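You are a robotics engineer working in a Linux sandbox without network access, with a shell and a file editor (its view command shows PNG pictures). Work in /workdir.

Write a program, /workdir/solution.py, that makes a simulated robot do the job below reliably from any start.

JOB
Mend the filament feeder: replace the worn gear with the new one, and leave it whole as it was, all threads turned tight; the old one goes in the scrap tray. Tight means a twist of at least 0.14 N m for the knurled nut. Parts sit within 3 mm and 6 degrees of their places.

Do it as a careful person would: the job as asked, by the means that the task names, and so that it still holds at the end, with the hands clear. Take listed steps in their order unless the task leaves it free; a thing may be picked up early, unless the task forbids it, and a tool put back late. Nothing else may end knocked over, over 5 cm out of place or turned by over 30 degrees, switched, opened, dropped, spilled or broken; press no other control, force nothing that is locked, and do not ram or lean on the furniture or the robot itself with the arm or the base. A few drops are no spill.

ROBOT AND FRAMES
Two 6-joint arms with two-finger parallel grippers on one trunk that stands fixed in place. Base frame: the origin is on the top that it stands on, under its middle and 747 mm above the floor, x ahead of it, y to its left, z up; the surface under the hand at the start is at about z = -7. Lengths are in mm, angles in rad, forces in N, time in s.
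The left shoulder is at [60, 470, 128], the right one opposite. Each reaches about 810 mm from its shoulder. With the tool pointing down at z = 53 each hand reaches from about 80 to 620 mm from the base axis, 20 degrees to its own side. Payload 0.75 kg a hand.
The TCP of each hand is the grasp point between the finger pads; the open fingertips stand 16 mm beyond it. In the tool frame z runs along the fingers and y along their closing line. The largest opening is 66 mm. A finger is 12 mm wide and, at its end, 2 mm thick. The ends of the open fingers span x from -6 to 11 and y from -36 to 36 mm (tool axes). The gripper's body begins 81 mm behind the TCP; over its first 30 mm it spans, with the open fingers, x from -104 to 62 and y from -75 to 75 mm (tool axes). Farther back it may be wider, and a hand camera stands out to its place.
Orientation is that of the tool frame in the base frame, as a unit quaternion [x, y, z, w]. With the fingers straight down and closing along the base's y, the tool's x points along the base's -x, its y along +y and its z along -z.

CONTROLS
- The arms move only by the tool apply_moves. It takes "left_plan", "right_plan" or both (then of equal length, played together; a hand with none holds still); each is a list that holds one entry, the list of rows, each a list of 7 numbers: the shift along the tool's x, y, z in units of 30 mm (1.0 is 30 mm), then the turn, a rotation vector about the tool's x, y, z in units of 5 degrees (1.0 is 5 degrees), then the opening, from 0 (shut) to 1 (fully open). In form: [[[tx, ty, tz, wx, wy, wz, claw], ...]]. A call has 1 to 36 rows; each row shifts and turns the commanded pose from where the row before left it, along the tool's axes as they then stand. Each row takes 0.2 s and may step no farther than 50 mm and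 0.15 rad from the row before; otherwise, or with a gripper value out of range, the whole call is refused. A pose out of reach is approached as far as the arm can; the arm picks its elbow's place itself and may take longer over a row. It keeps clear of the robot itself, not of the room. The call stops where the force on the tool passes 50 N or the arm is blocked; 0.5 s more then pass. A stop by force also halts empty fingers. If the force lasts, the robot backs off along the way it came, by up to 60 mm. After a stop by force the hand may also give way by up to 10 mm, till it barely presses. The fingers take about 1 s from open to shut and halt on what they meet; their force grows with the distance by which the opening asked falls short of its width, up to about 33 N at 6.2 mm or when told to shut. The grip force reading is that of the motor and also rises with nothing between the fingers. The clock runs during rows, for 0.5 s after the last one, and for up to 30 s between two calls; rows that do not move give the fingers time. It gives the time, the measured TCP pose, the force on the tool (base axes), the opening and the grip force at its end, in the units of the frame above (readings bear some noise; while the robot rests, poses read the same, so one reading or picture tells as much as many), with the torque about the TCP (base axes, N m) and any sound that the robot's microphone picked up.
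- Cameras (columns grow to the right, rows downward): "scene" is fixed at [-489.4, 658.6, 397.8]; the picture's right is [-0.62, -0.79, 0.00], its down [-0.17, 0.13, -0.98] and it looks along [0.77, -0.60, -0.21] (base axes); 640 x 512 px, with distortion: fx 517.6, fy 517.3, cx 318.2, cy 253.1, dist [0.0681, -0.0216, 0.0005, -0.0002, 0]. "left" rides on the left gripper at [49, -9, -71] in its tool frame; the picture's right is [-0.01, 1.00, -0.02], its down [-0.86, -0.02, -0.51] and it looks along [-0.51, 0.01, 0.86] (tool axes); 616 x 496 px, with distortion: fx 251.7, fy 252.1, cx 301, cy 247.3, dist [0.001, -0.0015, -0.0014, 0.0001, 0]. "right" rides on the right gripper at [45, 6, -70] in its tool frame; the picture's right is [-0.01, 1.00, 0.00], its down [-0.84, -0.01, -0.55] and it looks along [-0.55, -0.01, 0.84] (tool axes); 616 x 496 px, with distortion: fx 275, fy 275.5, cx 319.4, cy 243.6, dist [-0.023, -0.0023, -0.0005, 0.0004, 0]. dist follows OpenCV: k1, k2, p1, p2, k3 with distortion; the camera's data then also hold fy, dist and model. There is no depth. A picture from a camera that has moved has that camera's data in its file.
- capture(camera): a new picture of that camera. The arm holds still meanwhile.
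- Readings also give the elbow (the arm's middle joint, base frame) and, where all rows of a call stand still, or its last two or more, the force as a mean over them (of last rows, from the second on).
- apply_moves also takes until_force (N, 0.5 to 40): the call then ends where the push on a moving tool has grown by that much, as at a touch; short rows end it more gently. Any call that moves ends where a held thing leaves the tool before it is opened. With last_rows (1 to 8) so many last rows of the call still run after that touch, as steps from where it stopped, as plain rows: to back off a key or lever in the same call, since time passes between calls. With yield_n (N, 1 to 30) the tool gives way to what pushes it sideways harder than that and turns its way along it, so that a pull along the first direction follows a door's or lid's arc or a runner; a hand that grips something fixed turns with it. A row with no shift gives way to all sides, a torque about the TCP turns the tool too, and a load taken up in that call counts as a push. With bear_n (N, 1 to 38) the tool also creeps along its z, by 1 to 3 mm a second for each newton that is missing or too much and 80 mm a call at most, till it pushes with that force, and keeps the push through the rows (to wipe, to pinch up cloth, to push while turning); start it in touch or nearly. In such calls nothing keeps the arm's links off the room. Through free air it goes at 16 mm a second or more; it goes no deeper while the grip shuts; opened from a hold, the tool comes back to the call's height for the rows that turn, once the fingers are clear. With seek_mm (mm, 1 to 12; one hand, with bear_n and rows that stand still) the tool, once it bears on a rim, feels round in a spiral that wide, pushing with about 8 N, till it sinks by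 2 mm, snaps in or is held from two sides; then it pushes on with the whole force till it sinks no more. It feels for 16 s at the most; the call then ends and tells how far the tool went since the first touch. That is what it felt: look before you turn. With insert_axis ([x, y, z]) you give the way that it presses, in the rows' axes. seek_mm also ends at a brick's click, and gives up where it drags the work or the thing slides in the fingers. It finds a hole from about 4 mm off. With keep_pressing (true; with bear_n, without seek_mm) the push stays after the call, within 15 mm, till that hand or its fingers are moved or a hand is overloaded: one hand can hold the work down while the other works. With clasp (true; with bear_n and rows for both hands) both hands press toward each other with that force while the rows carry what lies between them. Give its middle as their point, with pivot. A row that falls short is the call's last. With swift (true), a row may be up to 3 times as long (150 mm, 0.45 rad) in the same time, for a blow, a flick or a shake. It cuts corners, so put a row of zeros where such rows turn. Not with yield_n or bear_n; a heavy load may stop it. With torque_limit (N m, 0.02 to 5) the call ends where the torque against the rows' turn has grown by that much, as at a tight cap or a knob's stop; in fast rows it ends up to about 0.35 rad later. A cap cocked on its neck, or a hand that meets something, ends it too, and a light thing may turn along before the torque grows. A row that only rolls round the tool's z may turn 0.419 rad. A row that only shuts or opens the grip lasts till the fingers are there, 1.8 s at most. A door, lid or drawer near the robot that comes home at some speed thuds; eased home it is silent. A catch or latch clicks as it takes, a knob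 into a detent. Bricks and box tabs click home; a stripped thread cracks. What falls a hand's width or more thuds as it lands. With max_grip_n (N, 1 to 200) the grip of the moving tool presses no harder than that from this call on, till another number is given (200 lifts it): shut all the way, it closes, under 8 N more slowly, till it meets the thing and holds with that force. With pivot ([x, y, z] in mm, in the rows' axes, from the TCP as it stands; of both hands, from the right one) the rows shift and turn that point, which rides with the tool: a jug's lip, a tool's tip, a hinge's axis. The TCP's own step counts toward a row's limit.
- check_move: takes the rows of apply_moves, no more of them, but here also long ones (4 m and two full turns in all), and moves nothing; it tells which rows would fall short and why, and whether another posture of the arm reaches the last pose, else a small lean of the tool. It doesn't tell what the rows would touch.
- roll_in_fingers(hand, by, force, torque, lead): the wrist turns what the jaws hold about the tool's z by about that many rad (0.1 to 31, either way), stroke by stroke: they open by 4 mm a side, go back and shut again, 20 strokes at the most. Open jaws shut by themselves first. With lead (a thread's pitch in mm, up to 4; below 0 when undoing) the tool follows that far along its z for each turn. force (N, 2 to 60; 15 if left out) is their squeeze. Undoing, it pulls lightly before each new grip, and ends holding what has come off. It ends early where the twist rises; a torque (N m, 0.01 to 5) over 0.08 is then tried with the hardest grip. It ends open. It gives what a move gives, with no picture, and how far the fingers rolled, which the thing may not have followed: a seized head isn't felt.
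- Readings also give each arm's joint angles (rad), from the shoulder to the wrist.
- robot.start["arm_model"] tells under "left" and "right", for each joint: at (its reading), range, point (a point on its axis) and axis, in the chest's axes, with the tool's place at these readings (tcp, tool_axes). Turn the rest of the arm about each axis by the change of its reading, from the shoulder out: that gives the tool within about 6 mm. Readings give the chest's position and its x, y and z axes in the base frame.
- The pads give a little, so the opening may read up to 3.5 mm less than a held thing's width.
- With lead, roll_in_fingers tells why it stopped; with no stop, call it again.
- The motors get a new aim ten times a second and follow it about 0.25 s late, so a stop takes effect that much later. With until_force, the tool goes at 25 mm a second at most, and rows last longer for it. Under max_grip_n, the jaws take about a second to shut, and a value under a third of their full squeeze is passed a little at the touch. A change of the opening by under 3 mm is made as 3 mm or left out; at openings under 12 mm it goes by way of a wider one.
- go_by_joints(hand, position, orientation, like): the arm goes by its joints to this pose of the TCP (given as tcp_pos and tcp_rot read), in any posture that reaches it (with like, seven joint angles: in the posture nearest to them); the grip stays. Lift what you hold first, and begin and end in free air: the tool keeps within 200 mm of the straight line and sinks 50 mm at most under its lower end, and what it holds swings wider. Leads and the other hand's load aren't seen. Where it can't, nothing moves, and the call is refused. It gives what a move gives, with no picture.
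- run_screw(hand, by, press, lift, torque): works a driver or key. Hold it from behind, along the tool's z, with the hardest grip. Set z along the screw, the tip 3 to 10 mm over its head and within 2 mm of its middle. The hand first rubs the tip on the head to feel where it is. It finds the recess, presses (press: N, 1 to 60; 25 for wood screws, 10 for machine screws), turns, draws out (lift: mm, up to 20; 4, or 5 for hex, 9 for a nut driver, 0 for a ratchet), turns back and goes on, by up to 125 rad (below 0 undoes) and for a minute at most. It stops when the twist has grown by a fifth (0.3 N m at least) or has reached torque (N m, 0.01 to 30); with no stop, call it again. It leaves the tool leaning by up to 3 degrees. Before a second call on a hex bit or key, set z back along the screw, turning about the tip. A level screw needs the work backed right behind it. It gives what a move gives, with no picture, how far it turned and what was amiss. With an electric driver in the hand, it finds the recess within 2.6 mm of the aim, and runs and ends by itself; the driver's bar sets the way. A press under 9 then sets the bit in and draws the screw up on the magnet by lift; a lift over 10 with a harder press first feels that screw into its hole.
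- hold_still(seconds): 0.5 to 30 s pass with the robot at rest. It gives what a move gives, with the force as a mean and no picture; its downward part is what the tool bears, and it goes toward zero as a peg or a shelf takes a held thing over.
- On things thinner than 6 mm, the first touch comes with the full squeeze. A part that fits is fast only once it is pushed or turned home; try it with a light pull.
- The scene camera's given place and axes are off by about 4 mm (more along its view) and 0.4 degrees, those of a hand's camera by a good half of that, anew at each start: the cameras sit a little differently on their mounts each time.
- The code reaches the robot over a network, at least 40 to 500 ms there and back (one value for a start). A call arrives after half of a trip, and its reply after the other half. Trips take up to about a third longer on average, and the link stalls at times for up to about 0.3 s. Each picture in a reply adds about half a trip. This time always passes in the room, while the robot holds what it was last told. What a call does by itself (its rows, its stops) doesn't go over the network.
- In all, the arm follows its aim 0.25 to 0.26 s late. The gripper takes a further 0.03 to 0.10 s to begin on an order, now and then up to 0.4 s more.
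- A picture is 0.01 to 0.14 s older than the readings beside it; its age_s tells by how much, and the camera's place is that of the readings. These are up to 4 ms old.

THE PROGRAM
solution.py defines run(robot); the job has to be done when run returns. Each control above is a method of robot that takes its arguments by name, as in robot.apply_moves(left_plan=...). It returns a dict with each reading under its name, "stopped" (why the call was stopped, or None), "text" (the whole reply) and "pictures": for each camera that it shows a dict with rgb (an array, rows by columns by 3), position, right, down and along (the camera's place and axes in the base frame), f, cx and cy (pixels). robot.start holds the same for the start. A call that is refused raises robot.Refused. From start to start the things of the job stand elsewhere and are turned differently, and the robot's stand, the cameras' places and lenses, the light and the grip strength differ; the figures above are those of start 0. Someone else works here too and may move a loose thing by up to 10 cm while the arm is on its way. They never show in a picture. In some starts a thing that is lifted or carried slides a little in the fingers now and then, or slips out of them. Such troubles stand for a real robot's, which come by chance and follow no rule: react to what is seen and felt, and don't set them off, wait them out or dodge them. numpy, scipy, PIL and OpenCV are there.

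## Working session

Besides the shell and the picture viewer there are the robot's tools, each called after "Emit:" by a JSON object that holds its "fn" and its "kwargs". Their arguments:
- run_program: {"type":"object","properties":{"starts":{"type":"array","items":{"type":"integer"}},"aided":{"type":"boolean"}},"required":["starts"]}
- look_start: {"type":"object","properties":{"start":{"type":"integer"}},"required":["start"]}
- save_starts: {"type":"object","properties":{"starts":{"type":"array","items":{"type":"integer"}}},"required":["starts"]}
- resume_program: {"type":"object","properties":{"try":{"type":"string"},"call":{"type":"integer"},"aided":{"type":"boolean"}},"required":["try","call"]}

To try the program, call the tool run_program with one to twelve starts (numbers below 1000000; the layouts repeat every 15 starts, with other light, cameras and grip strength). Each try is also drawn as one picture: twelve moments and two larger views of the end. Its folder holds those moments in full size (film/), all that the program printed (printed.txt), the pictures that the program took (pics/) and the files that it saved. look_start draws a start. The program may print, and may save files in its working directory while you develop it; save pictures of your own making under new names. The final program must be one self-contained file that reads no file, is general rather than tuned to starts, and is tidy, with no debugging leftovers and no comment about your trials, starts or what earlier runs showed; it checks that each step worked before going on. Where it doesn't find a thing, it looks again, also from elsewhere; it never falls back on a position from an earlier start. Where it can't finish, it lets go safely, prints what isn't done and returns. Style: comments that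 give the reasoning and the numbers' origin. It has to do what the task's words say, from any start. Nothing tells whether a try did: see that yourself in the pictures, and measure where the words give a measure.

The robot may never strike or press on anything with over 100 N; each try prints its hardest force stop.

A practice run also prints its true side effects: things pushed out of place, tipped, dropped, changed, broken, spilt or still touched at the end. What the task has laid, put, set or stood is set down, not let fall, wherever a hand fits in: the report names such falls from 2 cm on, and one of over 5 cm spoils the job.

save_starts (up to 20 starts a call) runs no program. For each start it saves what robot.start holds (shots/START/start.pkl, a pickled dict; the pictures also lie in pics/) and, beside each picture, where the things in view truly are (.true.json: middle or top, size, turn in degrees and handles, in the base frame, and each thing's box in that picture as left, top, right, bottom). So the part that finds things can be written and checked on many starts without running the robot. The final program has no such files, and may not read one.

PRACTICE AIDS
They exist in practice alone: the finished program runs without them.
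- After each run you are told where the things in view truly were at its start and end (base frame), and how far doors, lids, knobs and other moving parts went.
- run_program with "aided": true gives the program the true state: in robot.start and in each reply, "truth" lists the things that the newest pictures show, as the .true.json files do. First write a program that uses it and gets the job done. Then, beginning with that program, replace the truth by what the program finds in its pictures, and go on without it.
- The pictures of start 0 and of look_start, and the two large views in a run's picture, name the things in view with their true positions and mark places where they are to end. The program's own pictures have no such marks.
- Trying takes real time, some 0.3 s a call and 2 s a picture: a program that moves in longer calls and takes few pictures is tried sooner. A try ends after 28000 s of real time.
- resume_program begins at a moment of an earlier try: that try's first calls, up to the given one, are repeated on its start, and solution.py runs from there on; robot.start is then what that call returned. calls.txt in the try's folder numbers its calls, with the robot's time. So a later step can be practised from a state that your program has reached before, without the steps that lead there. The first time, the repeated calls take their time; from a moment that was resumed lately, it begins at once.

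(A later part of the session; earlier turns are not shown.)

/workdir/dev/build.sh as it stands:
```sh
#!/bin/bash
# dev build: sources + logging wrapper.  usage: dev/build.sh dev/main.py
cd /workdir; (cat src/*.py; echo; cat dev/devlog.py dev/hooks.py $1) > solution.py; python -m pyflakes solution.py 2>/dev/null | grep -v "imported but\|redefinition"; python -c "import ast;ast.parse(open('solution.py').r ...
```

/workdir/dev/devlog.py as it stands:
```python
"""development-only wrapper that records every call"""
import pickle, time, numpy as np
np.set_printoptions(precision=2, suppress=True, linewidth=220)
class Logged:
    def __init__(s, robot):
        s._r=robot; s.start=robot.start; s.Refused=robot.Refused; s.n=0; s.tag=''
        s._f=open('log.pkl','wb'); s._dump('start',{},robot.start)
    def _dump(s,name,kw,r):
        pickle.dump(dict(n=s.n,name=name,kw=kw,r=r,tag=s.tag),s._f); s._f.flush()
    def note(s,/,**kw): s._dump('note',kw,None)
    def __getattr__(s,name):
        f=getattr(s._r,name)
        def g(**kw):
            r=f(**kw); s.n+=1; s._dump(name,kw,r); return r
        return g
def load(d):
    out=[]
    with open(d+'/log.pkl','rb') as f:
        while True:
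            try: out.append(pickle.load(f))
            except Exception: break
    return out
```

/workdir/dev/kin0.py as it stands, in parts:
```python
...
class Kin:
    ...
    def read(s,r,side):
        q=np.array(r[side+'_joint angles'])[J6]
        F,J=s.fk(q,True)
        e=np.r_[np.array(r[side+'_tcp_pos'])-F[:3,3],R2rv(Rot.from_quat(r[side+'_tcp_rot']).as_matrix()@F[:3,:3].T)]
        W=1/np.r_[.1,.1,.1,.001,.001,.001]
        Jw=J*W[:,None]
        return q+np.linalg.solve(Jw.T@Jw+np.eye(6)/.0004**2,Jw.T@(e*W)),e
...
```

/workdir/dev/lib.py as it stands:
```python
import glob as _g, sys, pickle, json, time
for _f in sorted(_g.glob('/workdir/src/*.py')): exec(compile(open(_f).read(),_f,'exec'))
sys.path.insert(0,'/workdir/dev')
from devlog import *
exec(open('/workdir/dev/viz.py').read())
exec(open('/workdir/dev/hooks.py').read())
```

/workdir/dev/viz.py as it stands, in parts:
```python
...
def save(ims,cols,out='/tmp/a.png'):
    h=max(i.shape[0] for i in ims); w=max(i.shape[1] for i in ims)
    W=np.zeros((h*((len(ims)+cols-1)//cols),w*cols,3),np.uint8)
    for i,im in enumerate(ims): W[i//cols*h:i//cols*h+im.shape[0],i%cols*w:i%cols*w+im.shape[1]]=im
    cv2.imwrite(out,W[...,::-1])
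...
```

View /tmp/a.png

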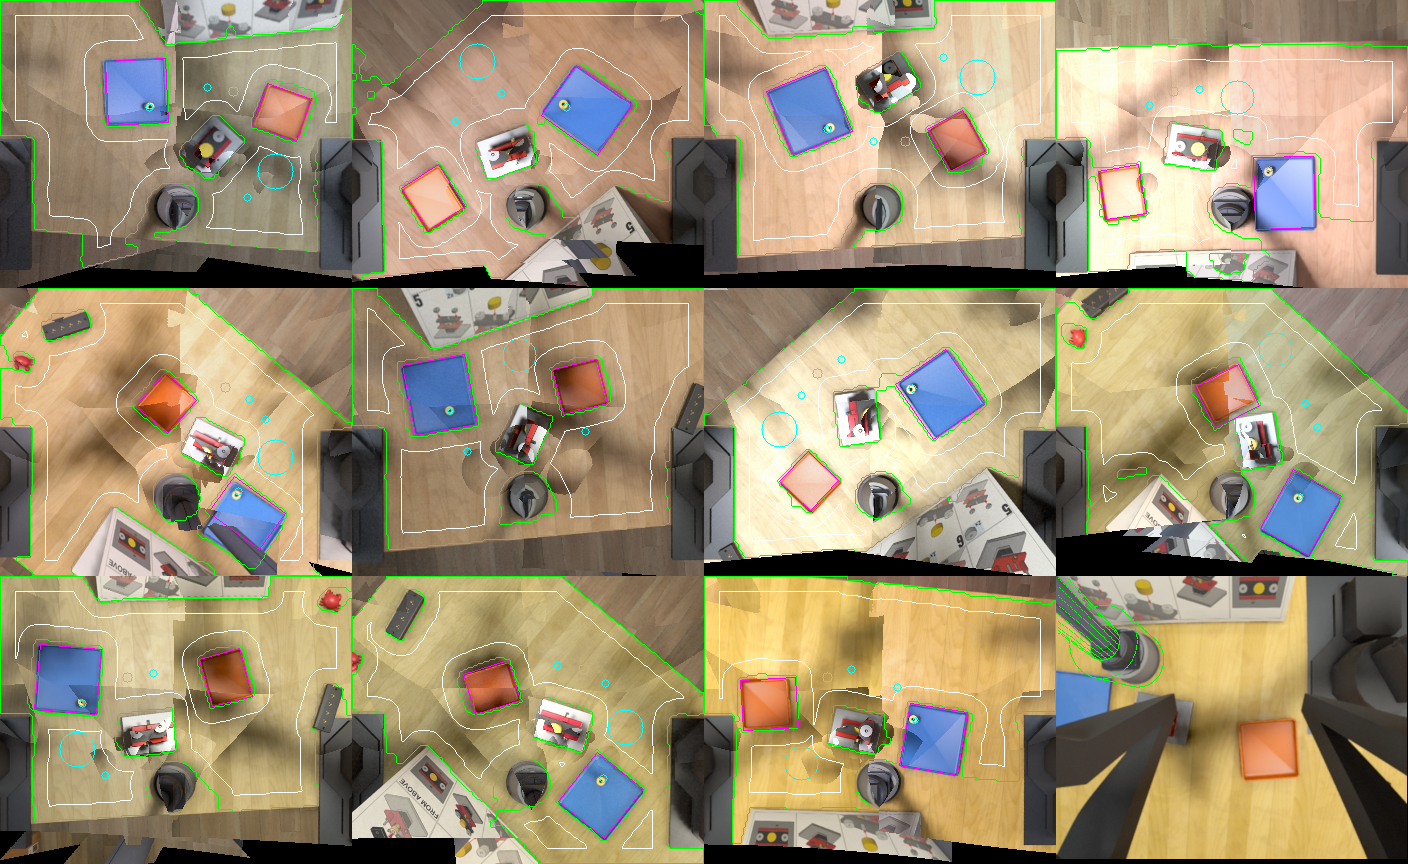

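```bash
cd /workdir && dev/build.sh
```

```text
(no output)
```

Emit:
{"fn": "run_program", "kwargs": {"starts": [14,0,12,5], "aided": true}}

```text
start 14: the program ran to its end; ended at 546 s after 317 calls; force stops 0; side effects: none; picture: runs/020_start14/film.png
truly, at the start (base frame, mm): feeder body middle [130.0, 58.0, 44.0], turned 78.0 degrees; new gear middle [157.0, -90.0, 13.0], turned -98.0 degrees; feeder cover middle [130.0, 58.0, 74.0], turned 78.0 degrees; knurled nut middle [122.0, 23.0, 84.0], turned -127.0 degrees; knurled nut middle [137.0, 92.0, 84.0], turned -19.0 degrees; feed knob middle [130.0, 60.0, 87.0], turned 78.0 degrees; worn gear middle [130.0, 60.0, 59.0], turned 78.0 degrees; scrap tray top [197.0, 280.0, 3.0], turned 94.0 degrees; clicker case middle [325.0, 522.0, 10.0], turned -172.0 degrees; scrap tray middle [197.0, 280.0, 9.0], turned 94.0 degrees
truly, at the end (base frame, mm): feeder body middle [129.0, 65.0, 44.0], turned 80.0 degrees; new gear middle [157.0, -89.0, 13.0], turned -98.0 degrees; feeder cover middle [130.0, 66.0, 74.0], turned 79.0 degrees; knurled nut middle [253.0, -28.0, 9.0], turned 131.0 degrees; knurled nut middle [275.0, 69.0, 5.0], turned -86.0 degrees; feed knob middle [259.0, 130.0, 6.0], turned 104.0 degrees; worn gear middle [130.0, 67.0, 59.0], turned 80.0 degrees; scrap tray top [197.0, 280.0, 3.0], turned 94.0 degrees; scrap tray middle [197.0, 280.0, 9.0], turned 94.0 degrees
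Stopped: the second nut is nowhere to be seen. Not done: undo the second nut; lift the cover off; put the worn gear in the scrap tray; fit the new gear; put the cover back; put the first nut back; tighten the first nut; put the second nut back; tighten the second nut; press the knob back on.

start 0: the program ran to its end; ended at 1068 s after 607 calls; force stops 0; side effects: none; picture: runs/020_start0/film.png
truly, at the start (base frame, mm): feeder body middle [145.0, -92.0, 40.0], turned -42.0 degrees; new gear middle [249.0, 65.0, 6.0], turned 90.0 degrees; feeder cover middle [145.0, -92.0, 71.0], turned -42.0 degrees; knurled nut middle [117.0, -66.0, 82.0], turned 49.0 degrees; knurled nut middle [173.0, -117.0, 83.0], turned 80.0 degrees; feed knob middle [146.0, -93.0, 85.0], turned -42.0 degrees; scrap tray top [232.0, -268.0, -3.0], turned -109.0 degrees; scrap tray middle [232.0, -268.0, 3.0], turned -109.0 degrees; leaflet middle [517.0, -178.0, 125.0], turned -84.0 degrees; toy crab middle [264.0, -610.0, 4.0], turned -18.0 degrees; clicker case middle [155.0, -606.0, 3.0], turned 39.0 degrees; parts tray middle [286.0, 99.0, -2.0], turned -87.0 degrees
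truly, at the end (base frame, mm): feeder body middle [134.0, -102.0, 40.0], turned -39.0 degrees; idler bearing middle [120.0, -91.0, 52.0], turned -39.0 degrees; new gear middle [136.0, -103.0, 56.0], turned 152.0 degrees; feeder cover middle [134.0, -103.0, 71.0], turned -38.0 degrees; knurled nut middle [105.0, -79.0, 82.0], turned 157.0 degrees; knurled nut middle [163.0, -126.0, 82.0], turned -170.0 degrees; feed knob middle [135.0, -104.0, 85.0], turned -45.0 degrees; worn gear middle [233.0, -263.0, 7.0], turned -125.0 degrees; scrap tray top [233.0, -267.0, -3.0], turned -109.0 degrees; scrap tray middle [233.0, -267.0, 3.0], turned -109.0 degrees; toy crab middle [264.0, -610.0, 4.0], turned -18.0 degrees; leaflet middle [517.0, -178.0, 125.0], turned -84.0 degrees; clicker case middle [155.0, -606.0, 3.0], turned 39.0 degrees; parts tray middle [286.0, 99.0, -2.0], turned -87.0 degrees

start 12: the program ran to its end; ended at 1126 s after 497 calls; force stops 0; side effects: none; picture: runs/020_start12/film.png
truly, at the start (base frame, mm): feeder body middle [321.0, -99.0, 44.0], turned -107.0 degrees; idler bearing middle [326.0, -83.0, 54.0], turned -107.0 degrees; new gear middle [260.0, 85.0, 12.0], turned -135.0 degrees; feeder cover middle [321.0, -99.0, 73.0], turned -107.0 degrees; knurled nut middle [331.0, -65.0, 84.0], turned 114.0 degrees; knurled nut middle [311.0, -133.0, 83.0], turned -111.0 degrees; feed knob middle [320.0, -101.0, 86.0], turned -107.0 degrees; worn gear middle [320.0, -101.0, 58.0], turned -107.0 degrees; scrap tray top [194.0, -228.0, 2.0], turned -85.0 degrees; parts tray middle [283.0, 127.0, 4.0], turned -78.0 degrees; scrap tray middle [194.0, -228.0, 8.0], turned -85.0 degrees; leaflet middle [581.0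, -192.0, 131.0], turned -91.0 degrees; toy crab middle [339.0, -551.0, 10.0], turned 6.0 degrees; clicker case middle [201.0, -587.0, 9.0], turned 15.0 degrees
truly, at the end (base frame, mm): feeder body middle [308.0, -119.0, 44.0], turned -112.0 degrees; idler bearing middle [315.0, -103.0, 54.0], turned -112.0 degrees; new gear middle [308.0, -121.0, 58.0], turned -139.0 degrees; feeder cover middle [308.0, -119.0, 73.0], turned -112.0 degrees; knurled nut middle [193.0, -20.0, 5.0], turned -6.0 degrees; knurled nut middle [303.0, -157.0, 84.0], turned 120.0 degrees; feed knob middle [385.0, -237.0, 5.0], turned -135.0 degrees; worn gear middle [193.0, -226.0, 12.0], turned -115.0 degrees; scrap tray top [194.0, -228.0, 2.0], turned -85.0 degrees; toy crab middle [339.0, -551.0, 10.0], turned 6.0 degrees; scrap tray middle [194.0, -228.0, 8.0], turned -85.0 degrees; clicker case middle [201.0, -587.0, 9.0], turned 15.0 degrees; leaflet middle [581.0, -192.0, 131.0], turned -91.0 degrees; parts tray middle [283.0, 127.0, 4.0], turned -78.0 degrees
Stopped: the first nut is nowhere to be seen. Not done: put the first nut back; tighten the first nut; put the second nut back; tighten the second nut; press the knob back on.

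start 5: the program ran to its end; ended at 178 s after 82 calls; force stops 0; side effects: ex knob is still touched; picture: runs/020_start5/film.png
truly, at the start (base frame, mm): feeder body middle [124.0, -91.0, 46.0], turned 64.0 degrees; idler bearing middle [116.0, -107.0, 58.0], turned 64.0 degrees; feeder cover middle [124.0, -91.0, 77.0], turned 64.0 degrees; knurled nut middle [107.0, -124.0, 88.0], turned 173.0 degrees; knurled nut middle [140.0, -57.0, 87.0], turned 64.0 degrees; feed knob middle [125.0, -89.0, 91.0], turned 64.0 degrees; worn gear middle [125.0, -89.0, 61.0], turned 64.0 degrees; scrap tray top [231.0, 27.0, 3.0], turned 49.0 degrees; toy crab middle [326.0, 383.0, 11.0], turned 172.0 degrees; clicker case middle [417.0, 273.0, 9.0], turned 109.0 degrees
truly, at the end (base frame, mm): feeder body middle [299.0, -387.0, 255.0], turned -9.0 degrees; idler bearing middle [281.0, -384.0, 266.0], turned -9.0 degrees; new gear middle [11.0, -158.0, 12.0], turned 90.0 degrees; feeder cover middle [298.0, -387.0, 286.0], turned -9.0 degrees; knurled nut middle [260.0, -382.0, 296.0], turned 100.0 degrees; knurled nut middle [334.0, -393.0, 298.0], turned -9.0 degrees; feed knob middle [299.0, -388.0, 300.0], turned -12.0 degrees; worn gear middle [300.0, -387.0, 271.0], turned -9.0 degrees; scrap tray top [222.0, 37.0, 3.0], turned 48.0 degrees; toy crab middle [326.0, 383.0, 11.0], turned 172.0 degrees; clicker case middle [417.0, 273.0, 9.0], turned 109.0 degrees
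Stopped: the knob does not come off. Not done: pull the knob off; undo the first nut; undo the second nut; lift the cover off; put the worn gear in the scrap tray; fit the new gear; put the cover back; put the first nut back; tighten the first nut; put the second nut back; tighten the second nut; press the knob back on.
```

```bash
cd /workdir; cat > dev/tr.py <<'E'
# truth track of named things: tr.py run from to name...
import sys; sys.path.insert(0,'/workdir/dev')
from devlog import *
last={}
for e in load(sys.argv[1]):
    if int(sys.argv[2])<=e['n']<=int(sys.argv[3]) and e['r']:
        for w in sys.argv[4:]:
            cur=sorted((tuple(int(v) for v in t['centre']),int(t['yaw']),t['tilt']) for t in e['r'].get('truth',[]) if w in t['name'] and 'centre' in t)
            new=[c for c in cur if c not in last.get(w,[])]
            if new: print(e['n'],w,*new,end='; '); last[w]=cur+last.get(w,[])[:2]
print()
E
sed -n 1,30p runs/020_start5/out.txt | cut -c1-200 | grep -v "^ " ; echo; sed -n 4,32p runs/020_start14/out.txt | cut -c1-200; python dev/tr.py runs/020_start5 30 90 body knob;  python dev/tr.py runs/020_start14 30 100 body knob
```

```text
37 calibrated [7.03 6.22] [122.89 -95.36  -4.12] 0.98 [array([-0.45,  0.21,  0.02,  3.03, -1.77, -3.03]), array([ 0.09, -0.16,  1.47, -3.92,  1.29,  3.25])] [0.57 2.03 0.51 0.76 0.32 0.63 0.74 0.64 0.
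41   locate new gear 130 0.88 0.75 [   9.28 -159.13    0.17] [44.15 31.14  0.29]
41 CHECKPOINT 12
41 === carry knob aside
41   plan 0.02 right 0.0 15 60 [ 270.   -125.     -4.12] t 92.3
45   refit 0.69 [122.72 -95.83  -3.92] 62.96
45   on peg knob 0.68 [-0.08  0.   -0.36]
49   refit 0.67 [122.42 -96.2   -3.93] 62.98
49   on peg knob 0.65 [-0.   -0.01 -0.35]
49   lowered 0.08
55   grip knob True 26.0 [ 2.33  0.   18.04]
61   draw knob 4.84 [  1.1   0.1 -18.2] 
62   refit 0.67 [ 121.89 -101.46    0.91] 63.75
62   along 4.84
64   foot 10.03 [65.23  1.7  30.66] [-0.26 -0.74 -0.62] [-0.94  0.33 -0.  ]
70   holding 11.05 [-1.6  9.4 23.9]
76   draw knob 5.01 [ -0.3  -0.4 -16.9] 
77   refit 0.67 [ 119.22 -109.7     0.97] 63.73
77   along 4.9
81 TROUBLE Traceback (most recent call last):

41 === carry knob aside
41   plan 0.02 left 0.0 195 300 [265.   130.     0.13] t 81.3
45   refit 0.65 [133.12  59.1    0.33] 77.94
45   on peg knob 0.68 [ 0.06  0.08 -0.42]
49   refit 0.64 [133.38  58.84   0.39] 77.92
49   on peg knob 0.7 [ 0.09 -0.03 -0.72]
49   lowered -0.65
55   grip knob True 24.6 [ 1.8   0.   16.71]
61   draw knob 5.78 [ -0.9   1.  -14.8] 
62   refit 0.65 [132.93  63.24   6.05] 77.0
62   along 5.67
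64   foot 12.06 [-62.77  -1.01  30.05] [ 0.1   0.78 -0.62] [-0.99  0.13 -0.  ]
71   holding 7.08 [-0.2 -6.4 28.4]
76     ! left  {'heard': 'pop'}
76   draw knob 11.72 [ 0.1 -2.3 -3.4] pop
77   refit 0.66 [131.86  68.16   0.85] 77.86
77   along 0.46
85     in hand 0.01 0.66 [-0.65  0.16  1.28 -0.08  0.11 -0.  ]
85     in hand 0.2 0.66 [-0.56  0.14  1.19 -0.07  0.62  0.  ]
85     in hand 0.01 0.66 [-0.65  0.16  1.28 -0.08  0.11 -0.  ]
85     in hand 0.2 0.66 [-0.56  0.14  1.19 -0.07  0.62  0.  ]
85   in hand knob 0.66 [ 1.16  0.16 17.99]
88   set down -1.08 [263.08 130.45  -0.83] [-0.7 -1.  -4.5]
91   locate knob 8 0.78 0.71 [263.15 130.52  -0.88] [ 0.07  0.07 -0.04]
91 CHECKPOINT 11
91 === carry first nut aside
91   plan 0.33 left 0.0 210 300 [280.    70.     0.85] t 169.5
95   refit 0.65 [132.44  67.69  -0.75] 78.02
95   on peg first nut 0.73 [0.09 0.31 1.12]
30 body ((124, -91, 46), 64, 0); 30 knob ((125, -89, 91), 64, 0); 56 body ((123, -93, 46), 65, 0); 56 knob ((124, -91, 91), 64, 0); 57 body ((123, -95, 47), 65, 0); 57 knob ((124, -93, 91), 64, 0); 58 body ((123, -96, 47), 65, 1); 58 knob ((124, -94, 92), 64, 1); 59 body ((123, -97, 47), 65, 1); 59 knob ((124, -95, 92), 64, 1); 60 body ((123, -96, 49), 65, 1); 60 knob ((124, -94, 94), 64, 1); 61 body ((123, -96, 51), 65, 1); 61 knob ((124, -94, 96), 64, 1); 63 body ((122, -99, 47), 65, 0); 63 knob ((123, -97, 91), 64, 0); 64 body ((122, -100, 46), 65, 0); 64 knob ((123, -98, 91), 64, 0); 71 body ((121, -103, 46), 65, 0); 71 knob ((122, -101, 91), 64, 0); 72 body ((121, -104, 47), 64, 0); 72 knob ((122, -102, 91), 64, 0); 73 body ((121, -104, 47), 65, 0); 73 knob ((122, -102, 92), 64, 1); 74 body ((121, -104, 49), 65, 1); 74 knob ((122, -102, 94), 64, 1); 75 body ((121, -105, 50), 65, 1); 75 knob ((122, -103, 94), 64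, 1); 76 body ((121, -105, 51), 65, 1); 76 knob ((122, -102, 96), 64, 1); 78 body ((125, -106, 46), 68, 0); 78 knob ((126, -104, 91), 64, 0); 82 body ((299, -387, 255), -9, 3); 82 knob ((299, -388, 300), -12, 3); 
30 body ((130, 58, 44), 78, 0); 30 knob ((130, 60, 87), 78, 0); 56 body ((130, 60, 44), 78, 0); 56 knob ((130, 62, 87), 78, 0); 57 body ((129, 61, 45), 78, 0); 57 knob ((130, 63, 87), 78, 1); 58 body ((129, 63, 45), 78, 1); 58 knob ((130, 64, 88), 77, 1); 59 body ((129, 63, 46), 77, 1); 59 knob ((130, 64, 89), 77, 1); 60 body ((130, 64, 47), 77, 1); 60 knob ((130, 65, 90), 77, 1); 61 body ((130, 63, 50), 77, 1); 61 knob ((130, 64, 92), 77, 1); 63 body ((130, 61, 44), 78, 0); 63 knob ((130, 63, 87), 77, 0); 72 body ((129, 64, 44), 78, 0); 72 knob ((129, 66, 87), 77, 0); 73 body ((129, 66, 45), 78, 0); 73 knob ((129, 67, 87), 77, 0); 74 body ((129, 66, 45), 78, 1); 74 knob ((129, 67, 88), 77, 1); 75 body ((129, 67, 46), 78, 1); 75 knob ((129, 68, 88), 77, 1); 76 body ((129, 67, 44), 78, 0); 76 knob ((130, 65, 99), 78, 1); 80 knob ((129, 66, 110), 78, 1); 81 knob ((129, 67, 125), 78, 1); 82 knob ((261, 128, 129), 104, 1); 83 knob ((266, 127, 44), 104, 1); 84 knob ((261, 128, 29), 104, 1); 86 knob ((261, 130, 6), 104, 1); 87 knob ((262, 130, 6), 104, 0); 88 knob ((259, 130, 6), 104, 1); 89 knob ((259, 130, 6), 104, 0); 
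```

```bash
cd /workdir && python - <<'E'
exec(open('/workdir/dev/lib.py').read())
ims=[]
for d,side in(('020_start5','left'),('020_start14','right')):
    for e in load('runs/'+d):
        if 65<=e['n']<=80:
            r=e['r']
            if e['name']=='capture': ims.append(list(r['pictures'].values())[0]['rgb'])
            else: print(e['n'],[k for k in e['kw']],r[side+'_tcp_pos'],r[side+'_ft_force'],[(k,v) for k,v in r.items() if 'press' in k or 'hand' in k])
save(ims,2)
E
python dev/tr.py runs/020_start5 30 90 scrap
```

```text
65 ['left_plan'] [145.6, -32.4, 37.6] [-1.1, 5.2, 2.3] []
66 ['left_plan'] [141.4, -36.0, 34.0] [-1.4, 4.6, 2.9] []
67 ['left_plan'] [139.4, -33.9, 32.4] [-1.1, 1.6, -1.2] []
68 ['left_plan', 'until_force'] [141.8, -35.8, 25.8] [0.9, -0.5, 4.0] []
69 ['left_plan', 'until_force'] [140.8, -34.5, 24.5] [-0.2, -1.6, 2.0] [('stopped in row 3 (left hand)', "the force on the tool changed by as much as was asked; the commanded pose now lies on the row's line, as far along as the tool got")]
70 ['left_plan', 'bear_n', 'insert_axis', 'keep_pressing'] [145.0, -38.4, 25.7] [-1.6, 9.4, 23.9] [('left_still pressing with', 20)]
71 ['right_plan'] [145.1, -38.6, 25.8] [-3.9, 8.2, 21.0] [('left_still pressing with', 20)]
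72 ['right_plan'] [145.0, -38.6, 25.8] [-2.1, 7.7, 21.3] [('left_still pressing with', 20)]
73 ['right_plan'] [145.0, -38.6, 25.8] [-3.0, 7.7, 22.0] [('left_still pressing with', 20)]
74 ['right_plan'] [145.0, -38.7, 25.8] [-2.9, 7.2, 21.4] [('left_still pressing with', 20)]
75 ['right_plan'] [145.0, -38.7, 25.8] [-2.5, 7.8, 20.5] [('left_still pressing with', 20)]
76 ['right_plan'] [145.0, -38.8, 25.8] [-2.2, 7.0, 21.0] [('left_still pressing with', 20)]
78 ['right_plan'] [145.0, -39.0, 25.9] [-1.9, 6.8, 21.2] [('left_still pressing with', 20)]
79 ['right_plan'] [145.0, -39.0, 26.0] [-2.4, 6.6, 20.9] [('left_still pressing with', 20)]
80 ['left_plan'] [171.7, 72.3, 141.3] [0.9, -0.6, -4.5] []
65 ['right_plan'] [122.4, -12.7, 31.9] [0.0, -5.2, 1.1] []
66 ['right_plan'] [119.2, -4.6, 30.8] [0.0, -5.2, 1.0] []
67 ['right_plan'] [119.0, -5.5, 29.3] [-0.4, 2.0, -0.9] []
68 ['right_plan', 'until_force'] [119.0, -9.0, 19.7] [1.4, 0.8, 3.0] []
69 ['right_plan', 'until_force'] [119.4, -3.7, 17.9] [0.8, 2.8, -0.2] [('stopped in row 5 (right hand)', "the force on the tool changed by as much as was asked; the commanded pose now lies on the row's line, as far along as the tool got")]
70 ['right_plan', 'until_force'] [115.6, -0.7, 17.7] [1.4, 1.8, 4.4] []
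71 ['right_plan', 'bear_n', 'insert_axis', 'keep_pressing'] [115.4, 3.2, 17.5] [-0.2, -6.4, 28.4] [('right_still pressing with', 20)]
72 ['left_plan'] [115.0, 3.3, 17.4] [-1.0, -5.9, 24.9] [('right_still pressing with', 20)]
73 ['left_plan'] [114.9, 3.4, 17.6] [0.1, -3.9, 23.8] [('right_still pressing with', 20)]
74 ['left_plan'] [114.7, 3.4, 17.6] [-2.2, -7.3, 23.6] [('right_still pressing with', 20)]
75 ['left_plan'] [114.5, 3.5, 17.6] [-1.1, -5.3, 20.9] [('right_still pressing with', 20)]
76 ['left_plan'] [114.6, 3.7, 17.7] [-0.9, -4.5, 23.9] [('right_still pressing with', 20)]
78 ['right_plan'] [103.6, -111.5, 146.0] [-0.3, 1.1, -5.0] []
79 ['right_plan'] [290.9, -386.4, 310.5] [-3.6, -1.2, -5.4] []
80 ['left_plan'] [291.3, -386.8, 310.8] [-3.7, -0.4, -4.1] []
30 scrap ((231, 27, 9), 49, 0); 69 scrap ((231, 28, 9), 49, 0); 80 scrap ((222, 37, 9), 48, 0); 
```

```bash
cd /workdir && ls && wc -l src/*.py dev/*.py && cat src/10_geom.py src/20_shapes.py
```

```text
dev
pics
runs
shots
solution.py
src
start0
    82 src/10_geom.py
    98 src/20_shapes.py
   160 src/30_vision.py
    57 src/35_models.py
   287 src/40_arm.py
    30 src/45_calibration.py
   206 src/50_bench.py
    82 src/60_survey.py
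    60 src/70_grasps.py
   331 src/80_job.py
    33 dev/base0.py
    24 dev/cal1.py
    14 dev/cal2.py
    29 dev/cal3.py
    33 dev/cal4.py
    12 dev/cal5.py
    42 dev/cal6.py
    14 dev/cal7.py
    18 dev/cal8.py
    22 dev/devlog.py
    10 dev/ff.py
    13 dev/fr1.py
    17 dev/fr2.py
    13 dev/fr3.py
    15 dev/fr4.py
    23 dev/hooks.py
    62 dev/kin0.py
    17 dev/kp.py
    12 dev/layouts.py
     6 dev/lib.py
     6 dev/m_survey.py
     6 dev/map1.py
    15 dev/meas.py
    19 dev/meas2.py
    24 dev/mont.py
    18 dev/plan1.py
    12 dev/stats.py
    32 dev/t_collect.py
    11 dev/tr.py
    92 dev/v0.py
    42 dev/viz.py
    62 dev/xbase.py
  2161 total
import collections
import copy
import functools
import itertools

import cv2
import numpy as np
from scipy.optimize import least_squares
from scipy.spatial.transform import Rotation

# ---------------------------------------------------------------------------
# Geometry. Poses are 4x4 matrices; lengths are mm and angles rad.
# ---------------------------------------------------------------------------

norm = np.linalg.norm
UP = np.array([0.0, 0.0, 1.0])


def turn(vector):
    return cv2.Rodrigues(np.asarray(vector, float))[0]


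def turn_of(matrix):
    return Rotation.from_matrix(matrix[:3, :3]).as_rotvec()


def pose(place=(0, 0, 0), rotation=None):
    out = np.eye(4)
    out[:3, 3] = place
    if rotation is not None:
        out[:3, :3] = rotation
    return out


def upright(place, yaw=0.0):
    return pose(place, turn([0, 0, yaw]))


def fingers_down(place, yaw, pitch=0.0):
    """A tool pose. The hand camera faces along yaw; pitch > 0 makes it look more steeply down."""
    return pose(place, turn([0, 0, yaw]) @ np.diag([-1.0, 1, -1]) @ turn([0, pitch, 0]))


def inverse(frame):
    return pose(-frame[:3, :3].T @ frame[:3, 3], frame[:3, :3].T)


def apply(frame, points):
    return np.asarray(points, float) @ frame[:3, :3].T + frame[:3, 3]


def shifted(frame, by):
    return pose(frame[:3, 3] + by, frame[:3, :3])


def nudge(step):
    """The pose of a small step: three shifts, then a rotation vector."""
    return pose(step[:3], turn(step[3:6]))


def step_of(frame):
    return np.r_[frame[:3, 3], turn_of(frame)]


def gap(start, goal):
    """Shift and turn from one pose to another, in the axes that both are given in."""
    return np.r_[goal[:3, 3] - start[:3, 3], turn_of(goal[:3, :3] @ start[:3, :3].T)]


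def yaw_of(frame):
    """Heading from the y axis, which is level both for upright parts and for the tool."""
    return np.arctan2(-frame[0, 1], frame[1, 1])


def wrap(angle, period=2 * np.pi):
    return (angle + period / 2) % period - period / 2


def heading(yaw):
    return np.array([np.cos(yaw), np.sin(yaw), 0.0])


# ---------------------------------------------------------------------------
# Shapes: sets of convex solids whose edges are matched to the pictures.
# ---------------------------------------------------------------------------

def unit(vectors):
    return vectors / norm(vectors, axis=-1, keepdims=True)


class Solid:
    """The convex body between two anticlockwise rings of corners, with points along its edges.

    The side edges of a smooth solid show only where they are its contour. A solid of
    weight 0 is not matched; it only hides what lies behind it."""

    def __init__(self, lower, upper, smooth=False, spacing=2.0, weight=1.0):
        self.lower, self.upper, self.style = lower, upper, (smooth, spacing, weight)
        up = unit(np.cross(upper[1] - upper[0], upper[2] - upper[1]))
        outward = unit(np.cross(np.roll(lower, -1, 0) - lower, upper - lower))
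        rows = []

        def edge(start, end, face, other_face, contour_only):
            count = max(1, round(norm(end - start) / spacing))
            for share in (np.arange(count) + 0.5) / count:
                rows.append([*start + share * (end - start), *unit(end - start), *face, *other_face,
                             contour_only, weight * norm(end - start) / count])

        for i in range(len(lower)):
            edge(upper[i - 1], upper[i], outward[i - 1], up, False)
            edge(lower[i - 1], lower[i], outward[i - 1], -up, False)
            edge(lower[i], upper[i], outward[i - 1], outward[i], smooth)
        rows = np.array(rows)
        self.points, self.tangents, self.face_a, self.face_b = (rows[:, k:k + 3] for k in (0, 3, 6, 9))
        self.smooth, self.lengths = rows[:, 12] > 0, rows[:, 13]
        self.normals = np.vstack([outward, up, -up])
        self.offsets = np.r_[(outward * lower).sum(1), upper[0] @ up, -lower[0] @ up]
        self.corners = np.vstack([lower, upper])

    def moved(self, frame):
        return Solid(apply(frame, self.lower), apply(frame, self.upper), *self.style)


def level(outline, z):
    return np.c_[outline, np.full(len(outline), z)]


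def rectangle(length, width, x=0.0, y=0.0):
    return np.array([[1, 1], [-1, 1], [-1, -1], [1, -1]]) * [length / 2, width / 2] + [x, y]


def circle(radius, x=0.0, sides=24):
    angles = np.arange(sides) * 2 * np.pi / sides
    return np.c_[x + radius * np.cos(angles), radius * np.sin(angles)]


def box(length, width, low, high, x=0.0, y=0.0, **more):
    outline = rectangle(length, width, x, y)
    return Solid(level(outline, low), level(outline, high), **more)


def drum(radius, low, high, x=0.0, **more):
    outline = circle(radius, x, 32 if radius > 7.5 else 16)
    return Solid(level(outline, low), level(outline, high), smooth=True, **more)


class Shape:
    def __init__(self, *solids):
        self.solids = solids
        for name in ("points", "tangents", "face_a", "face_b", "smooth", "lengths", "normals", "offsets", "corners"):
            setattr(self, name, np.concatenate([getattr(solid, name) for solid in solids]))
        self.first_face = np.cumsum([0] + [len(solid.offsets) for solid in solids[:-1]])

    def moved(self, frame):
        return Shape(*(solid.moved(frame) for solid in self.solids))

    def __add__(self, other):
        return Shape(*self.solids, *other.solids)

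    def clearance(self, points):
        """How far each point is outside the solids, at the least."""
        return np.maximum.reduceat(points @ self.normals.T - self.offsets, self.first_face, axis=1).min(1)

    def hides(self, eye, points, margin=-0.05):
        """Which points lie behind the solids, grown by the margin. Shrunk by a hair, none hides its own edges."""
        rays = eye - points
        reach = norm(rays, axis=1, keepdims=True)
        slope = (rays / reach) @ self.normals.T + 1e-12
        cross = (self.offsets + margin - points @ self.normals.T) / slope
        enter = np.maximum.reduceat(np.where(slope < 0, cross, 0), self.first_face, axis=1)
        leave = np.minimum.reduceat(np.where(slope > 0, cross, reach), self.first_face, axis=1)
        return (np.minimum(leave, reach) > np.maximum(enter, 0)).any(1)

    def edges_seen_from(self, eye):
        rays = eye - self.points
        a, b = (rays * self.face_a).sum(1) > 0, (rays * self.face_b).sum(1) > 0
        index = np.flatnonzero(np.where(self.smooth, a != b, a | b) & (self.lengths > 0))
        return index[~self.hides(eye, self.points[index])]
```

```bash
cd /workdir && cat src/30_vision.py src/35_models.py
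```

```text
# ---------------------------------------------------------------------------
# Vision: pictures, and fitting shapes to the edges in them.
# ---------------------------------------------------------------------------

def camera_pose(picture):
    axes = np.transpose([picture["right"], picture["down"], picture["along"]])
    return pose(picture["position"], Rotation.from_matrix(axes).as_matrix())


class View:
    """A picture, the pose of its camera, and a mask of the pixels that the hand hides."""

    def __init__(self, picture, camera):
        self.rgb = picture["rgb"]
        self.image = cv2.GaussianBlur(self.rgb.astype(np.float32), (0, 0), 0.6)
        self.size = np.array(self.rgb.shape[1::-1])
        self.focal = np.array([picture["f"], picture.get("fy", picture["f"])])
        self.middle = np.array([picture["cx"], picture["cy"]])
        self.distortion = np.array(picture.get("dist", np.zeros(5)), float)
        self.camera = camera
        self.hidden = np.zeros(self.rgb.shape[:2], bool)

    def pixels(self, points):
        seen = apply(inverse(self.camera), points)
        depth = np.maximum(seen[..., 2], 1.0)
        x, y = seen[..., 0] / depth, seen[..., 1] / depth
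        k1, k2, p1, p2, k3 = self.distortion
        r = x * x + y * y
        radial = r * (k1 + r * (k2 + r * k3))
        bend = np.stack([x * radial + 2 * p1 * x * y + p2 * (r + 2 * x * x),
                         y * radial + 2 * p2 * x * y + p1 * (r + 2 * y * y)], -1)
        # The polynomial runs wild beyond the picture's corners, which lie at r < 3.
        return (np.stack([x, y], -1) + bend * (r < 3.5)[..., None]) * self.focal + self.middle

    def on_level(self, pixels, z):
        """Where the pixels' rays meet the height z."""
        matrix = np.array([[self.focal[0], 0, self.middle[0]], [0, self.focal[1], self.middle[1]], [0, 0, 1]])
        flat = cv2.undistortPoints(np.asarray(pixels, float).reshape(-1, 1, 2), matrix, self.distortion)[:, 0]
        rays = np.c_[flat, np.ones(len(flat))] @ self.camera[:3, :3].T
        return self.camera[:3, 3] + rays * (z - self.camera[2, 3]) / np.minimum(rays[:, 2:], -1e-3)

    def shows(self, pixels):
        inside = np.clip(pixels, 3, self.size - 4)
        return (inside == pixels).all(-1) & ~self.hidden[inside[..., 1].astype(int), inside[..., 0].astype(int)]

    def colours(self, pixels):
        grid = np.asarray(pixels, np.float32).reshape(len(pixels), -1, 2)
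        found = cv2.remap(self.image, grid[..., 0], grid[..., 1], cv2.INTER_CUBIC, borderMode=cv2.BORDER_REPLICATE)
        return found.reshape(*pixels.shape[:-1], 3)

    def outline(self, shape, frame, grow=3):
        """The pixels that a shape covers."""
        mask = np.zeros(self.hidden.shape, np.uint8)
        for solid in shape.solids:
            corners = np.round(self.pixels(apply(frame, solid.corners))).clip(-9999, 9999)
            cv2.fillConvexPoly(mask, cv2.convexHull(corners.astype(np.int32)), 1)
        return cv2.dilate(mask, np.ones((2 * grow + 1,) * 2, np.uint8)) > 0

    def without(self, shape, frame):
        """The same view with this shape's pixels counted as hidden too."""
        other = copy.copy(self)
        vars(other).pop("edge_maps", None)
        other.hidden = self.hidden | self.outline(shape, frame)
        return other

    def edge_maps(self):
        """For eight directions, how clearly the colour changes along that direction rather than across it."""
        dx, dy = cv2.Sobel(self.image, -1, 1, 0) / 8, cv2.Sobel(self.image, -1, 0, 1) / 8
        slopes = [norm(dx * float(np.cos(a)) + dy * float(np.sin(a)), axis=2) for a in np.arange(8) * np.pi / 8]
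        usable = np.pad(~self.hidden[4:-4, 4:-4], 4)
        return np.array([cv2.GaussianBlur(np.clip((slopes[k] - slopes[k - 4]) / 12, 0, 1) * usable, (0, 0), 1.5)
                         for k in range(8)])


class Edges:
    """The points of a shape's edges that a view should show, with their normals in the picture."""

    def __init__(self, view, shape, frame, hidden_too=False):
        index = shape.edges_seen_from(apply(inverse(frame), view.camera[:3, 3]))
        index = index[view.shows(view.pixels(apply(frame, shape.points[index]))) | hidden_too]
        self.view, self.points = view, shape.points[index]
        self.pixels = view.pixels(apply(frame, self.points))
        along = (view.pixels(apply(frame, self.points + 0.1 * shape.tangents[index])) - self.pixels) / 0.1 + 1e-9
        self.normals = unit(along[:, ::-1] * [1, -1])
        # Points under 3 px apart look at the same pixels, so they share one vote.
        self.votes = np.minimum(1, norm(along, axis=1) * shape.lengths[index] / 3)

    def offsets(self, frame):
        return ((self.view.pixels(apply(frame, self.points)) - self.pixels) * self.normals).sum(1)

    def steps(self, reach):
        """Place and clearness (0 to 1) of the four strongest colour steps along each normal."""
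        if not len(self.pixels):
            return np.zeros((0, 4)), np.zeros((0, 4))
        places = np.arange(-reach - 1, reach + 1.01, 0.5)
        line = self.pixels[:, None] + places[:, None] * self.normals[:, None]
        profile = sum(self.view.colours(line + side * self.normals[:, None, ::-1] * [1, -1]) for side in (-1, 0, 1)) / 3
        slope = norm(profile[:, 2:] - profile[:, :-2], axis=2)
        before, here, after = slope[:, :-2], slope[:, 1:-1], slope[:, 2:]
        peaks = np.where((here > before) & (here >= after), here, 0)
        places = places[2:-2] + np.clip(0.25 * (before - after) / np.minimum(before - 2 * here + after, -1e-6), -1, 1)
        best = np.argsort(-peaks, 1)[:, :4]
        # The cameras' grain alone gives slopes of up to about 3 grey levels a pixel.
        return np.take_along_axis(places, best, 1), np.clip((np.take_along_axis(peaks, best, 1) - 3) / 15, 0, 1)


NEAR = ((8, 4), (5, 2), (3, 1.2), (3, 0.7))  # stages of a fit: search reach and tolerance, in pixels
FAR = ((20, 10), (14, 6)) + NEAR


def fit(sightings, spread, stages=NEAR):
    """The parameters that lay the shapes' edges on edges in the pictures, and the support found for them.

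    sightings(parameters) lists (view, shape, pose); the parameters are expected within spread of zero.
    Support is at most 0.77; a right fit gives 0.5 to 0.7, and chance some 0.2."""
    spread = np.asarray(spread, float)
    state, basis, support = np.zeros(len(spread)), np.eye(len(spread)), 0.0
    for reach, tolerance in stages:
        edges = [Edges(*sighting) for sighting in sightings(state * spread)]
        votes = np.concatenate([e.votes for e in edges])
        if votes.sum() < 5:
            return state * spread, 0.0
        places, clearness = (np.concatenate(part) for part in zip(*(e.steps(reach) for e in edges)))
        jacobian = np.transpose([np.concatenate([e.offsets(frame) for e, (_, _, frame) in
                                                 zip(edges, sightings((state + 1e-3 * b) * spread))]) / 1e-3 for b in basis])
        step = np.zeros(len(spread))
        for _ in range(6):
            pull = clearness * np.exp(-0.5 * ((places - (jacobian @ step)[:, None]) / tolerance) ** 2) + 1e-12
            trust = votes * pull.sum(1) / (pull.sum(1) + 0.3)
            weighted = jacobian.T * trust / (2 * tolerance) ** 2
            step = np.linalg.solve(weighted @ jacobian + basis, weighted @ ((pull * places).sum(1) / pull.sum(1)) - state)
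        state, support = state + step, trust.sum() / votes.sum()
    return state * spread, support


def fit_pose(views, shape, frame, spread, stages=NEAR):
    """Fit one shape; spread is given as shifts and turns in the shape's own axes."""
    step, support = fit(lambda x: [(view, shape, frame @ nudge(x)) for view in views], spread, stages)
    return frame @ nudge(step), support


def search(view, shape, frame, reach, yaws=(0.0,)):
    """Slide the shape over the level, up to reach mm each way and at these turns; gives the best pose and its match."""
    stride = 2 * norm(apply(frame, shape.corners.mean(0)) - view.camera[:3, 3]) / view.focal[0]  # two pixels
    ticks = np.arange(-np.ceil(reach / stride), np.ceil(reach / stride) + 1) * stride
    shifts = level(np.reshape(np.meshgrid(ticks, ticks), (2, -1)).T, 0)
    best = frame, 0.0
    for yaw in yaws:
        turned = frame @ upright([0, 0, 0], yaw)
        edges = Edges(view, shape, turned, hidden_too=True)
        directions = np.round(np.arctan2(edges.normals[:, 1], edges.normals[:, 0]) * 8 / np.pi).astype(int) % 8
        for batch in np.array_split(shifts, 1 + len(shifts) // 1000):
            pixels = view.pixels(apply(turned, edges.points) + batch[:, None]).clip(0, view.size - 1).round().astype(int)
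            scores = view.edge_maps[directions, pixels[..., 1], pixels[..., 0]] @ edges.votes / (edges.votes.sum() + 1)
            if scores.max() > best[1]:
                best = shifted(turned, batch[scores.argmax()]), scores.max()
    return best


# ---------------------------------------------------------------------------
# Models. All sizes were measured from hand-camera pictures, to about 0.3 mm.
# ---------------------------------------------------------------------------

FULL_OPENING = 66.0
TIP = 16.0  # the fingertips stand this far beyond the TCP


@functools.lru_cache(maxsize=None)
def fingers(opening, length):
    """The last so many mm of both fingers, in the tool frame."""
    end = TIP - 0.7  # the rounded tip looks this much shorter
    at_tip = np.array([-1.8, 8.3, 0.0, 1.1])  # x from, x to, inner face, outer face
    flare = np.array([-0.353, 0.189, 0.095, 0.463])  # their change for each mm back from the tip

    def section(side, back):
        x0, x1, inner, outer = at_tip + back * flare
        return level(rectangle(x1 - x0, outer - inner, (x0 + x1) / 2, side * (opening + inner + outer) / 2), end - back)

    shape = Shape(*(Solid(section(side, length), section(side, 0), spacing=length / 20) for side in (1, -1)))
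    shape.lengths[shape.points[:, 2] < end - length + 0.01] = 0  # the cut is no real edge
    return shape


# The underside and the walls of the gripper's body (sizes as given), the hand camera and the wrist.
HOUSING = np.array([[x, y, z] for x in np.linspace(-104, 62, 9) for y in np.linspace(-75, 75, 8) for z in (-81, -111)]
                   + [[x, y, -60] for x in (30, 65) for y in (-25, 0, 25)]
                   + [[*corner, z] for corner in circle(45, sides=8) for z in (-140, -170, -200, -230)])
# The robot's trunk: a round foot, and a pole that leans backwards.
TRUNK = Shape(drum(60, -15, 100), Solid(level(circle(30), 100), level(circle(30, -100), 500)))

SHAFT, STUD = 2.0, 38.0  # x of the motor's shaft and of the two studs
SHAFT_TOP, STUD_TOP = 97.3, 92.4
FOOT = (129.0, 99.0, 13.0)


def feeder_body():
    """Origin: the middle of the foot, on the table. x runs along the cover, away from the idler."""
    solids = [box(*FOOT[:2], 0, FOOT[2]), box(42, 42, 13, 47, x=SHAFT, weight=0), box(93, 53, 47.3, 54),  # motor, plate
              drum(3.7, 54, SHAFT_TOP, x=SHAFT), drum(8.2, 54, 66.9, x=-18.6), drum(2.2, 66, 69.8, x=-18.6)]  # idler
    for side in (1, -1):
        across = pose([-10, 0, 58], turn([-side * np.pi / 2, 0, 0]))
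        solids += [drum(6.8, 54, 76, x=side * STUD, weight=0.5), drum(2.3, 76, STUD_TOP, x=side * STUD),  # pillar
                   box(9.3, 12, 54, 62.8, x=-10, y=side * 20.5),  # filament guide, with its tube and cap
                   drum(3.7, 26.5, 35, weight=0).moved(across), drum(3.3, 35, 37.8).moved(across)]
    return Shape(*solids)


# A part's origin is the middle of its underside. A drum that ends flush with its top is a hole.
# seat: its height in the feeder. peg: the top of what it slides over. hold: the fingertips'
# height above its underside, which keeps them off the idler (gear) or the cover (nut, knob).
Kind = collections.namedtuple("Kind", "shape seat peg hold")
GEAR = Kind(Shape(drum(10.35, 0, 20.2), drum(4.2, 19, 20.2)), 54.0, SHAFT_TOP, 10.5)
COVER = Kind(Shape(box(94, 36, 0, 8), drum(7, 7, 8, x=SHAFT), drum(2.8, 7, 8, x=STUD), drum(2.8, 7, 8, x=-STUD)),
             76.0, STUD_TOP, 1.5)
NUT = Kind(Shape(drum(7, 0, 4, weight=0), drum(10.9, 4, 13), drum(2.7, 12, 13)), 84.0, STUD_TOP, 4.0)
KNOB = Kind(Shape(drum(13.75, 0, 14)), 87.0, SHAFT_TOP, 2.0)
```

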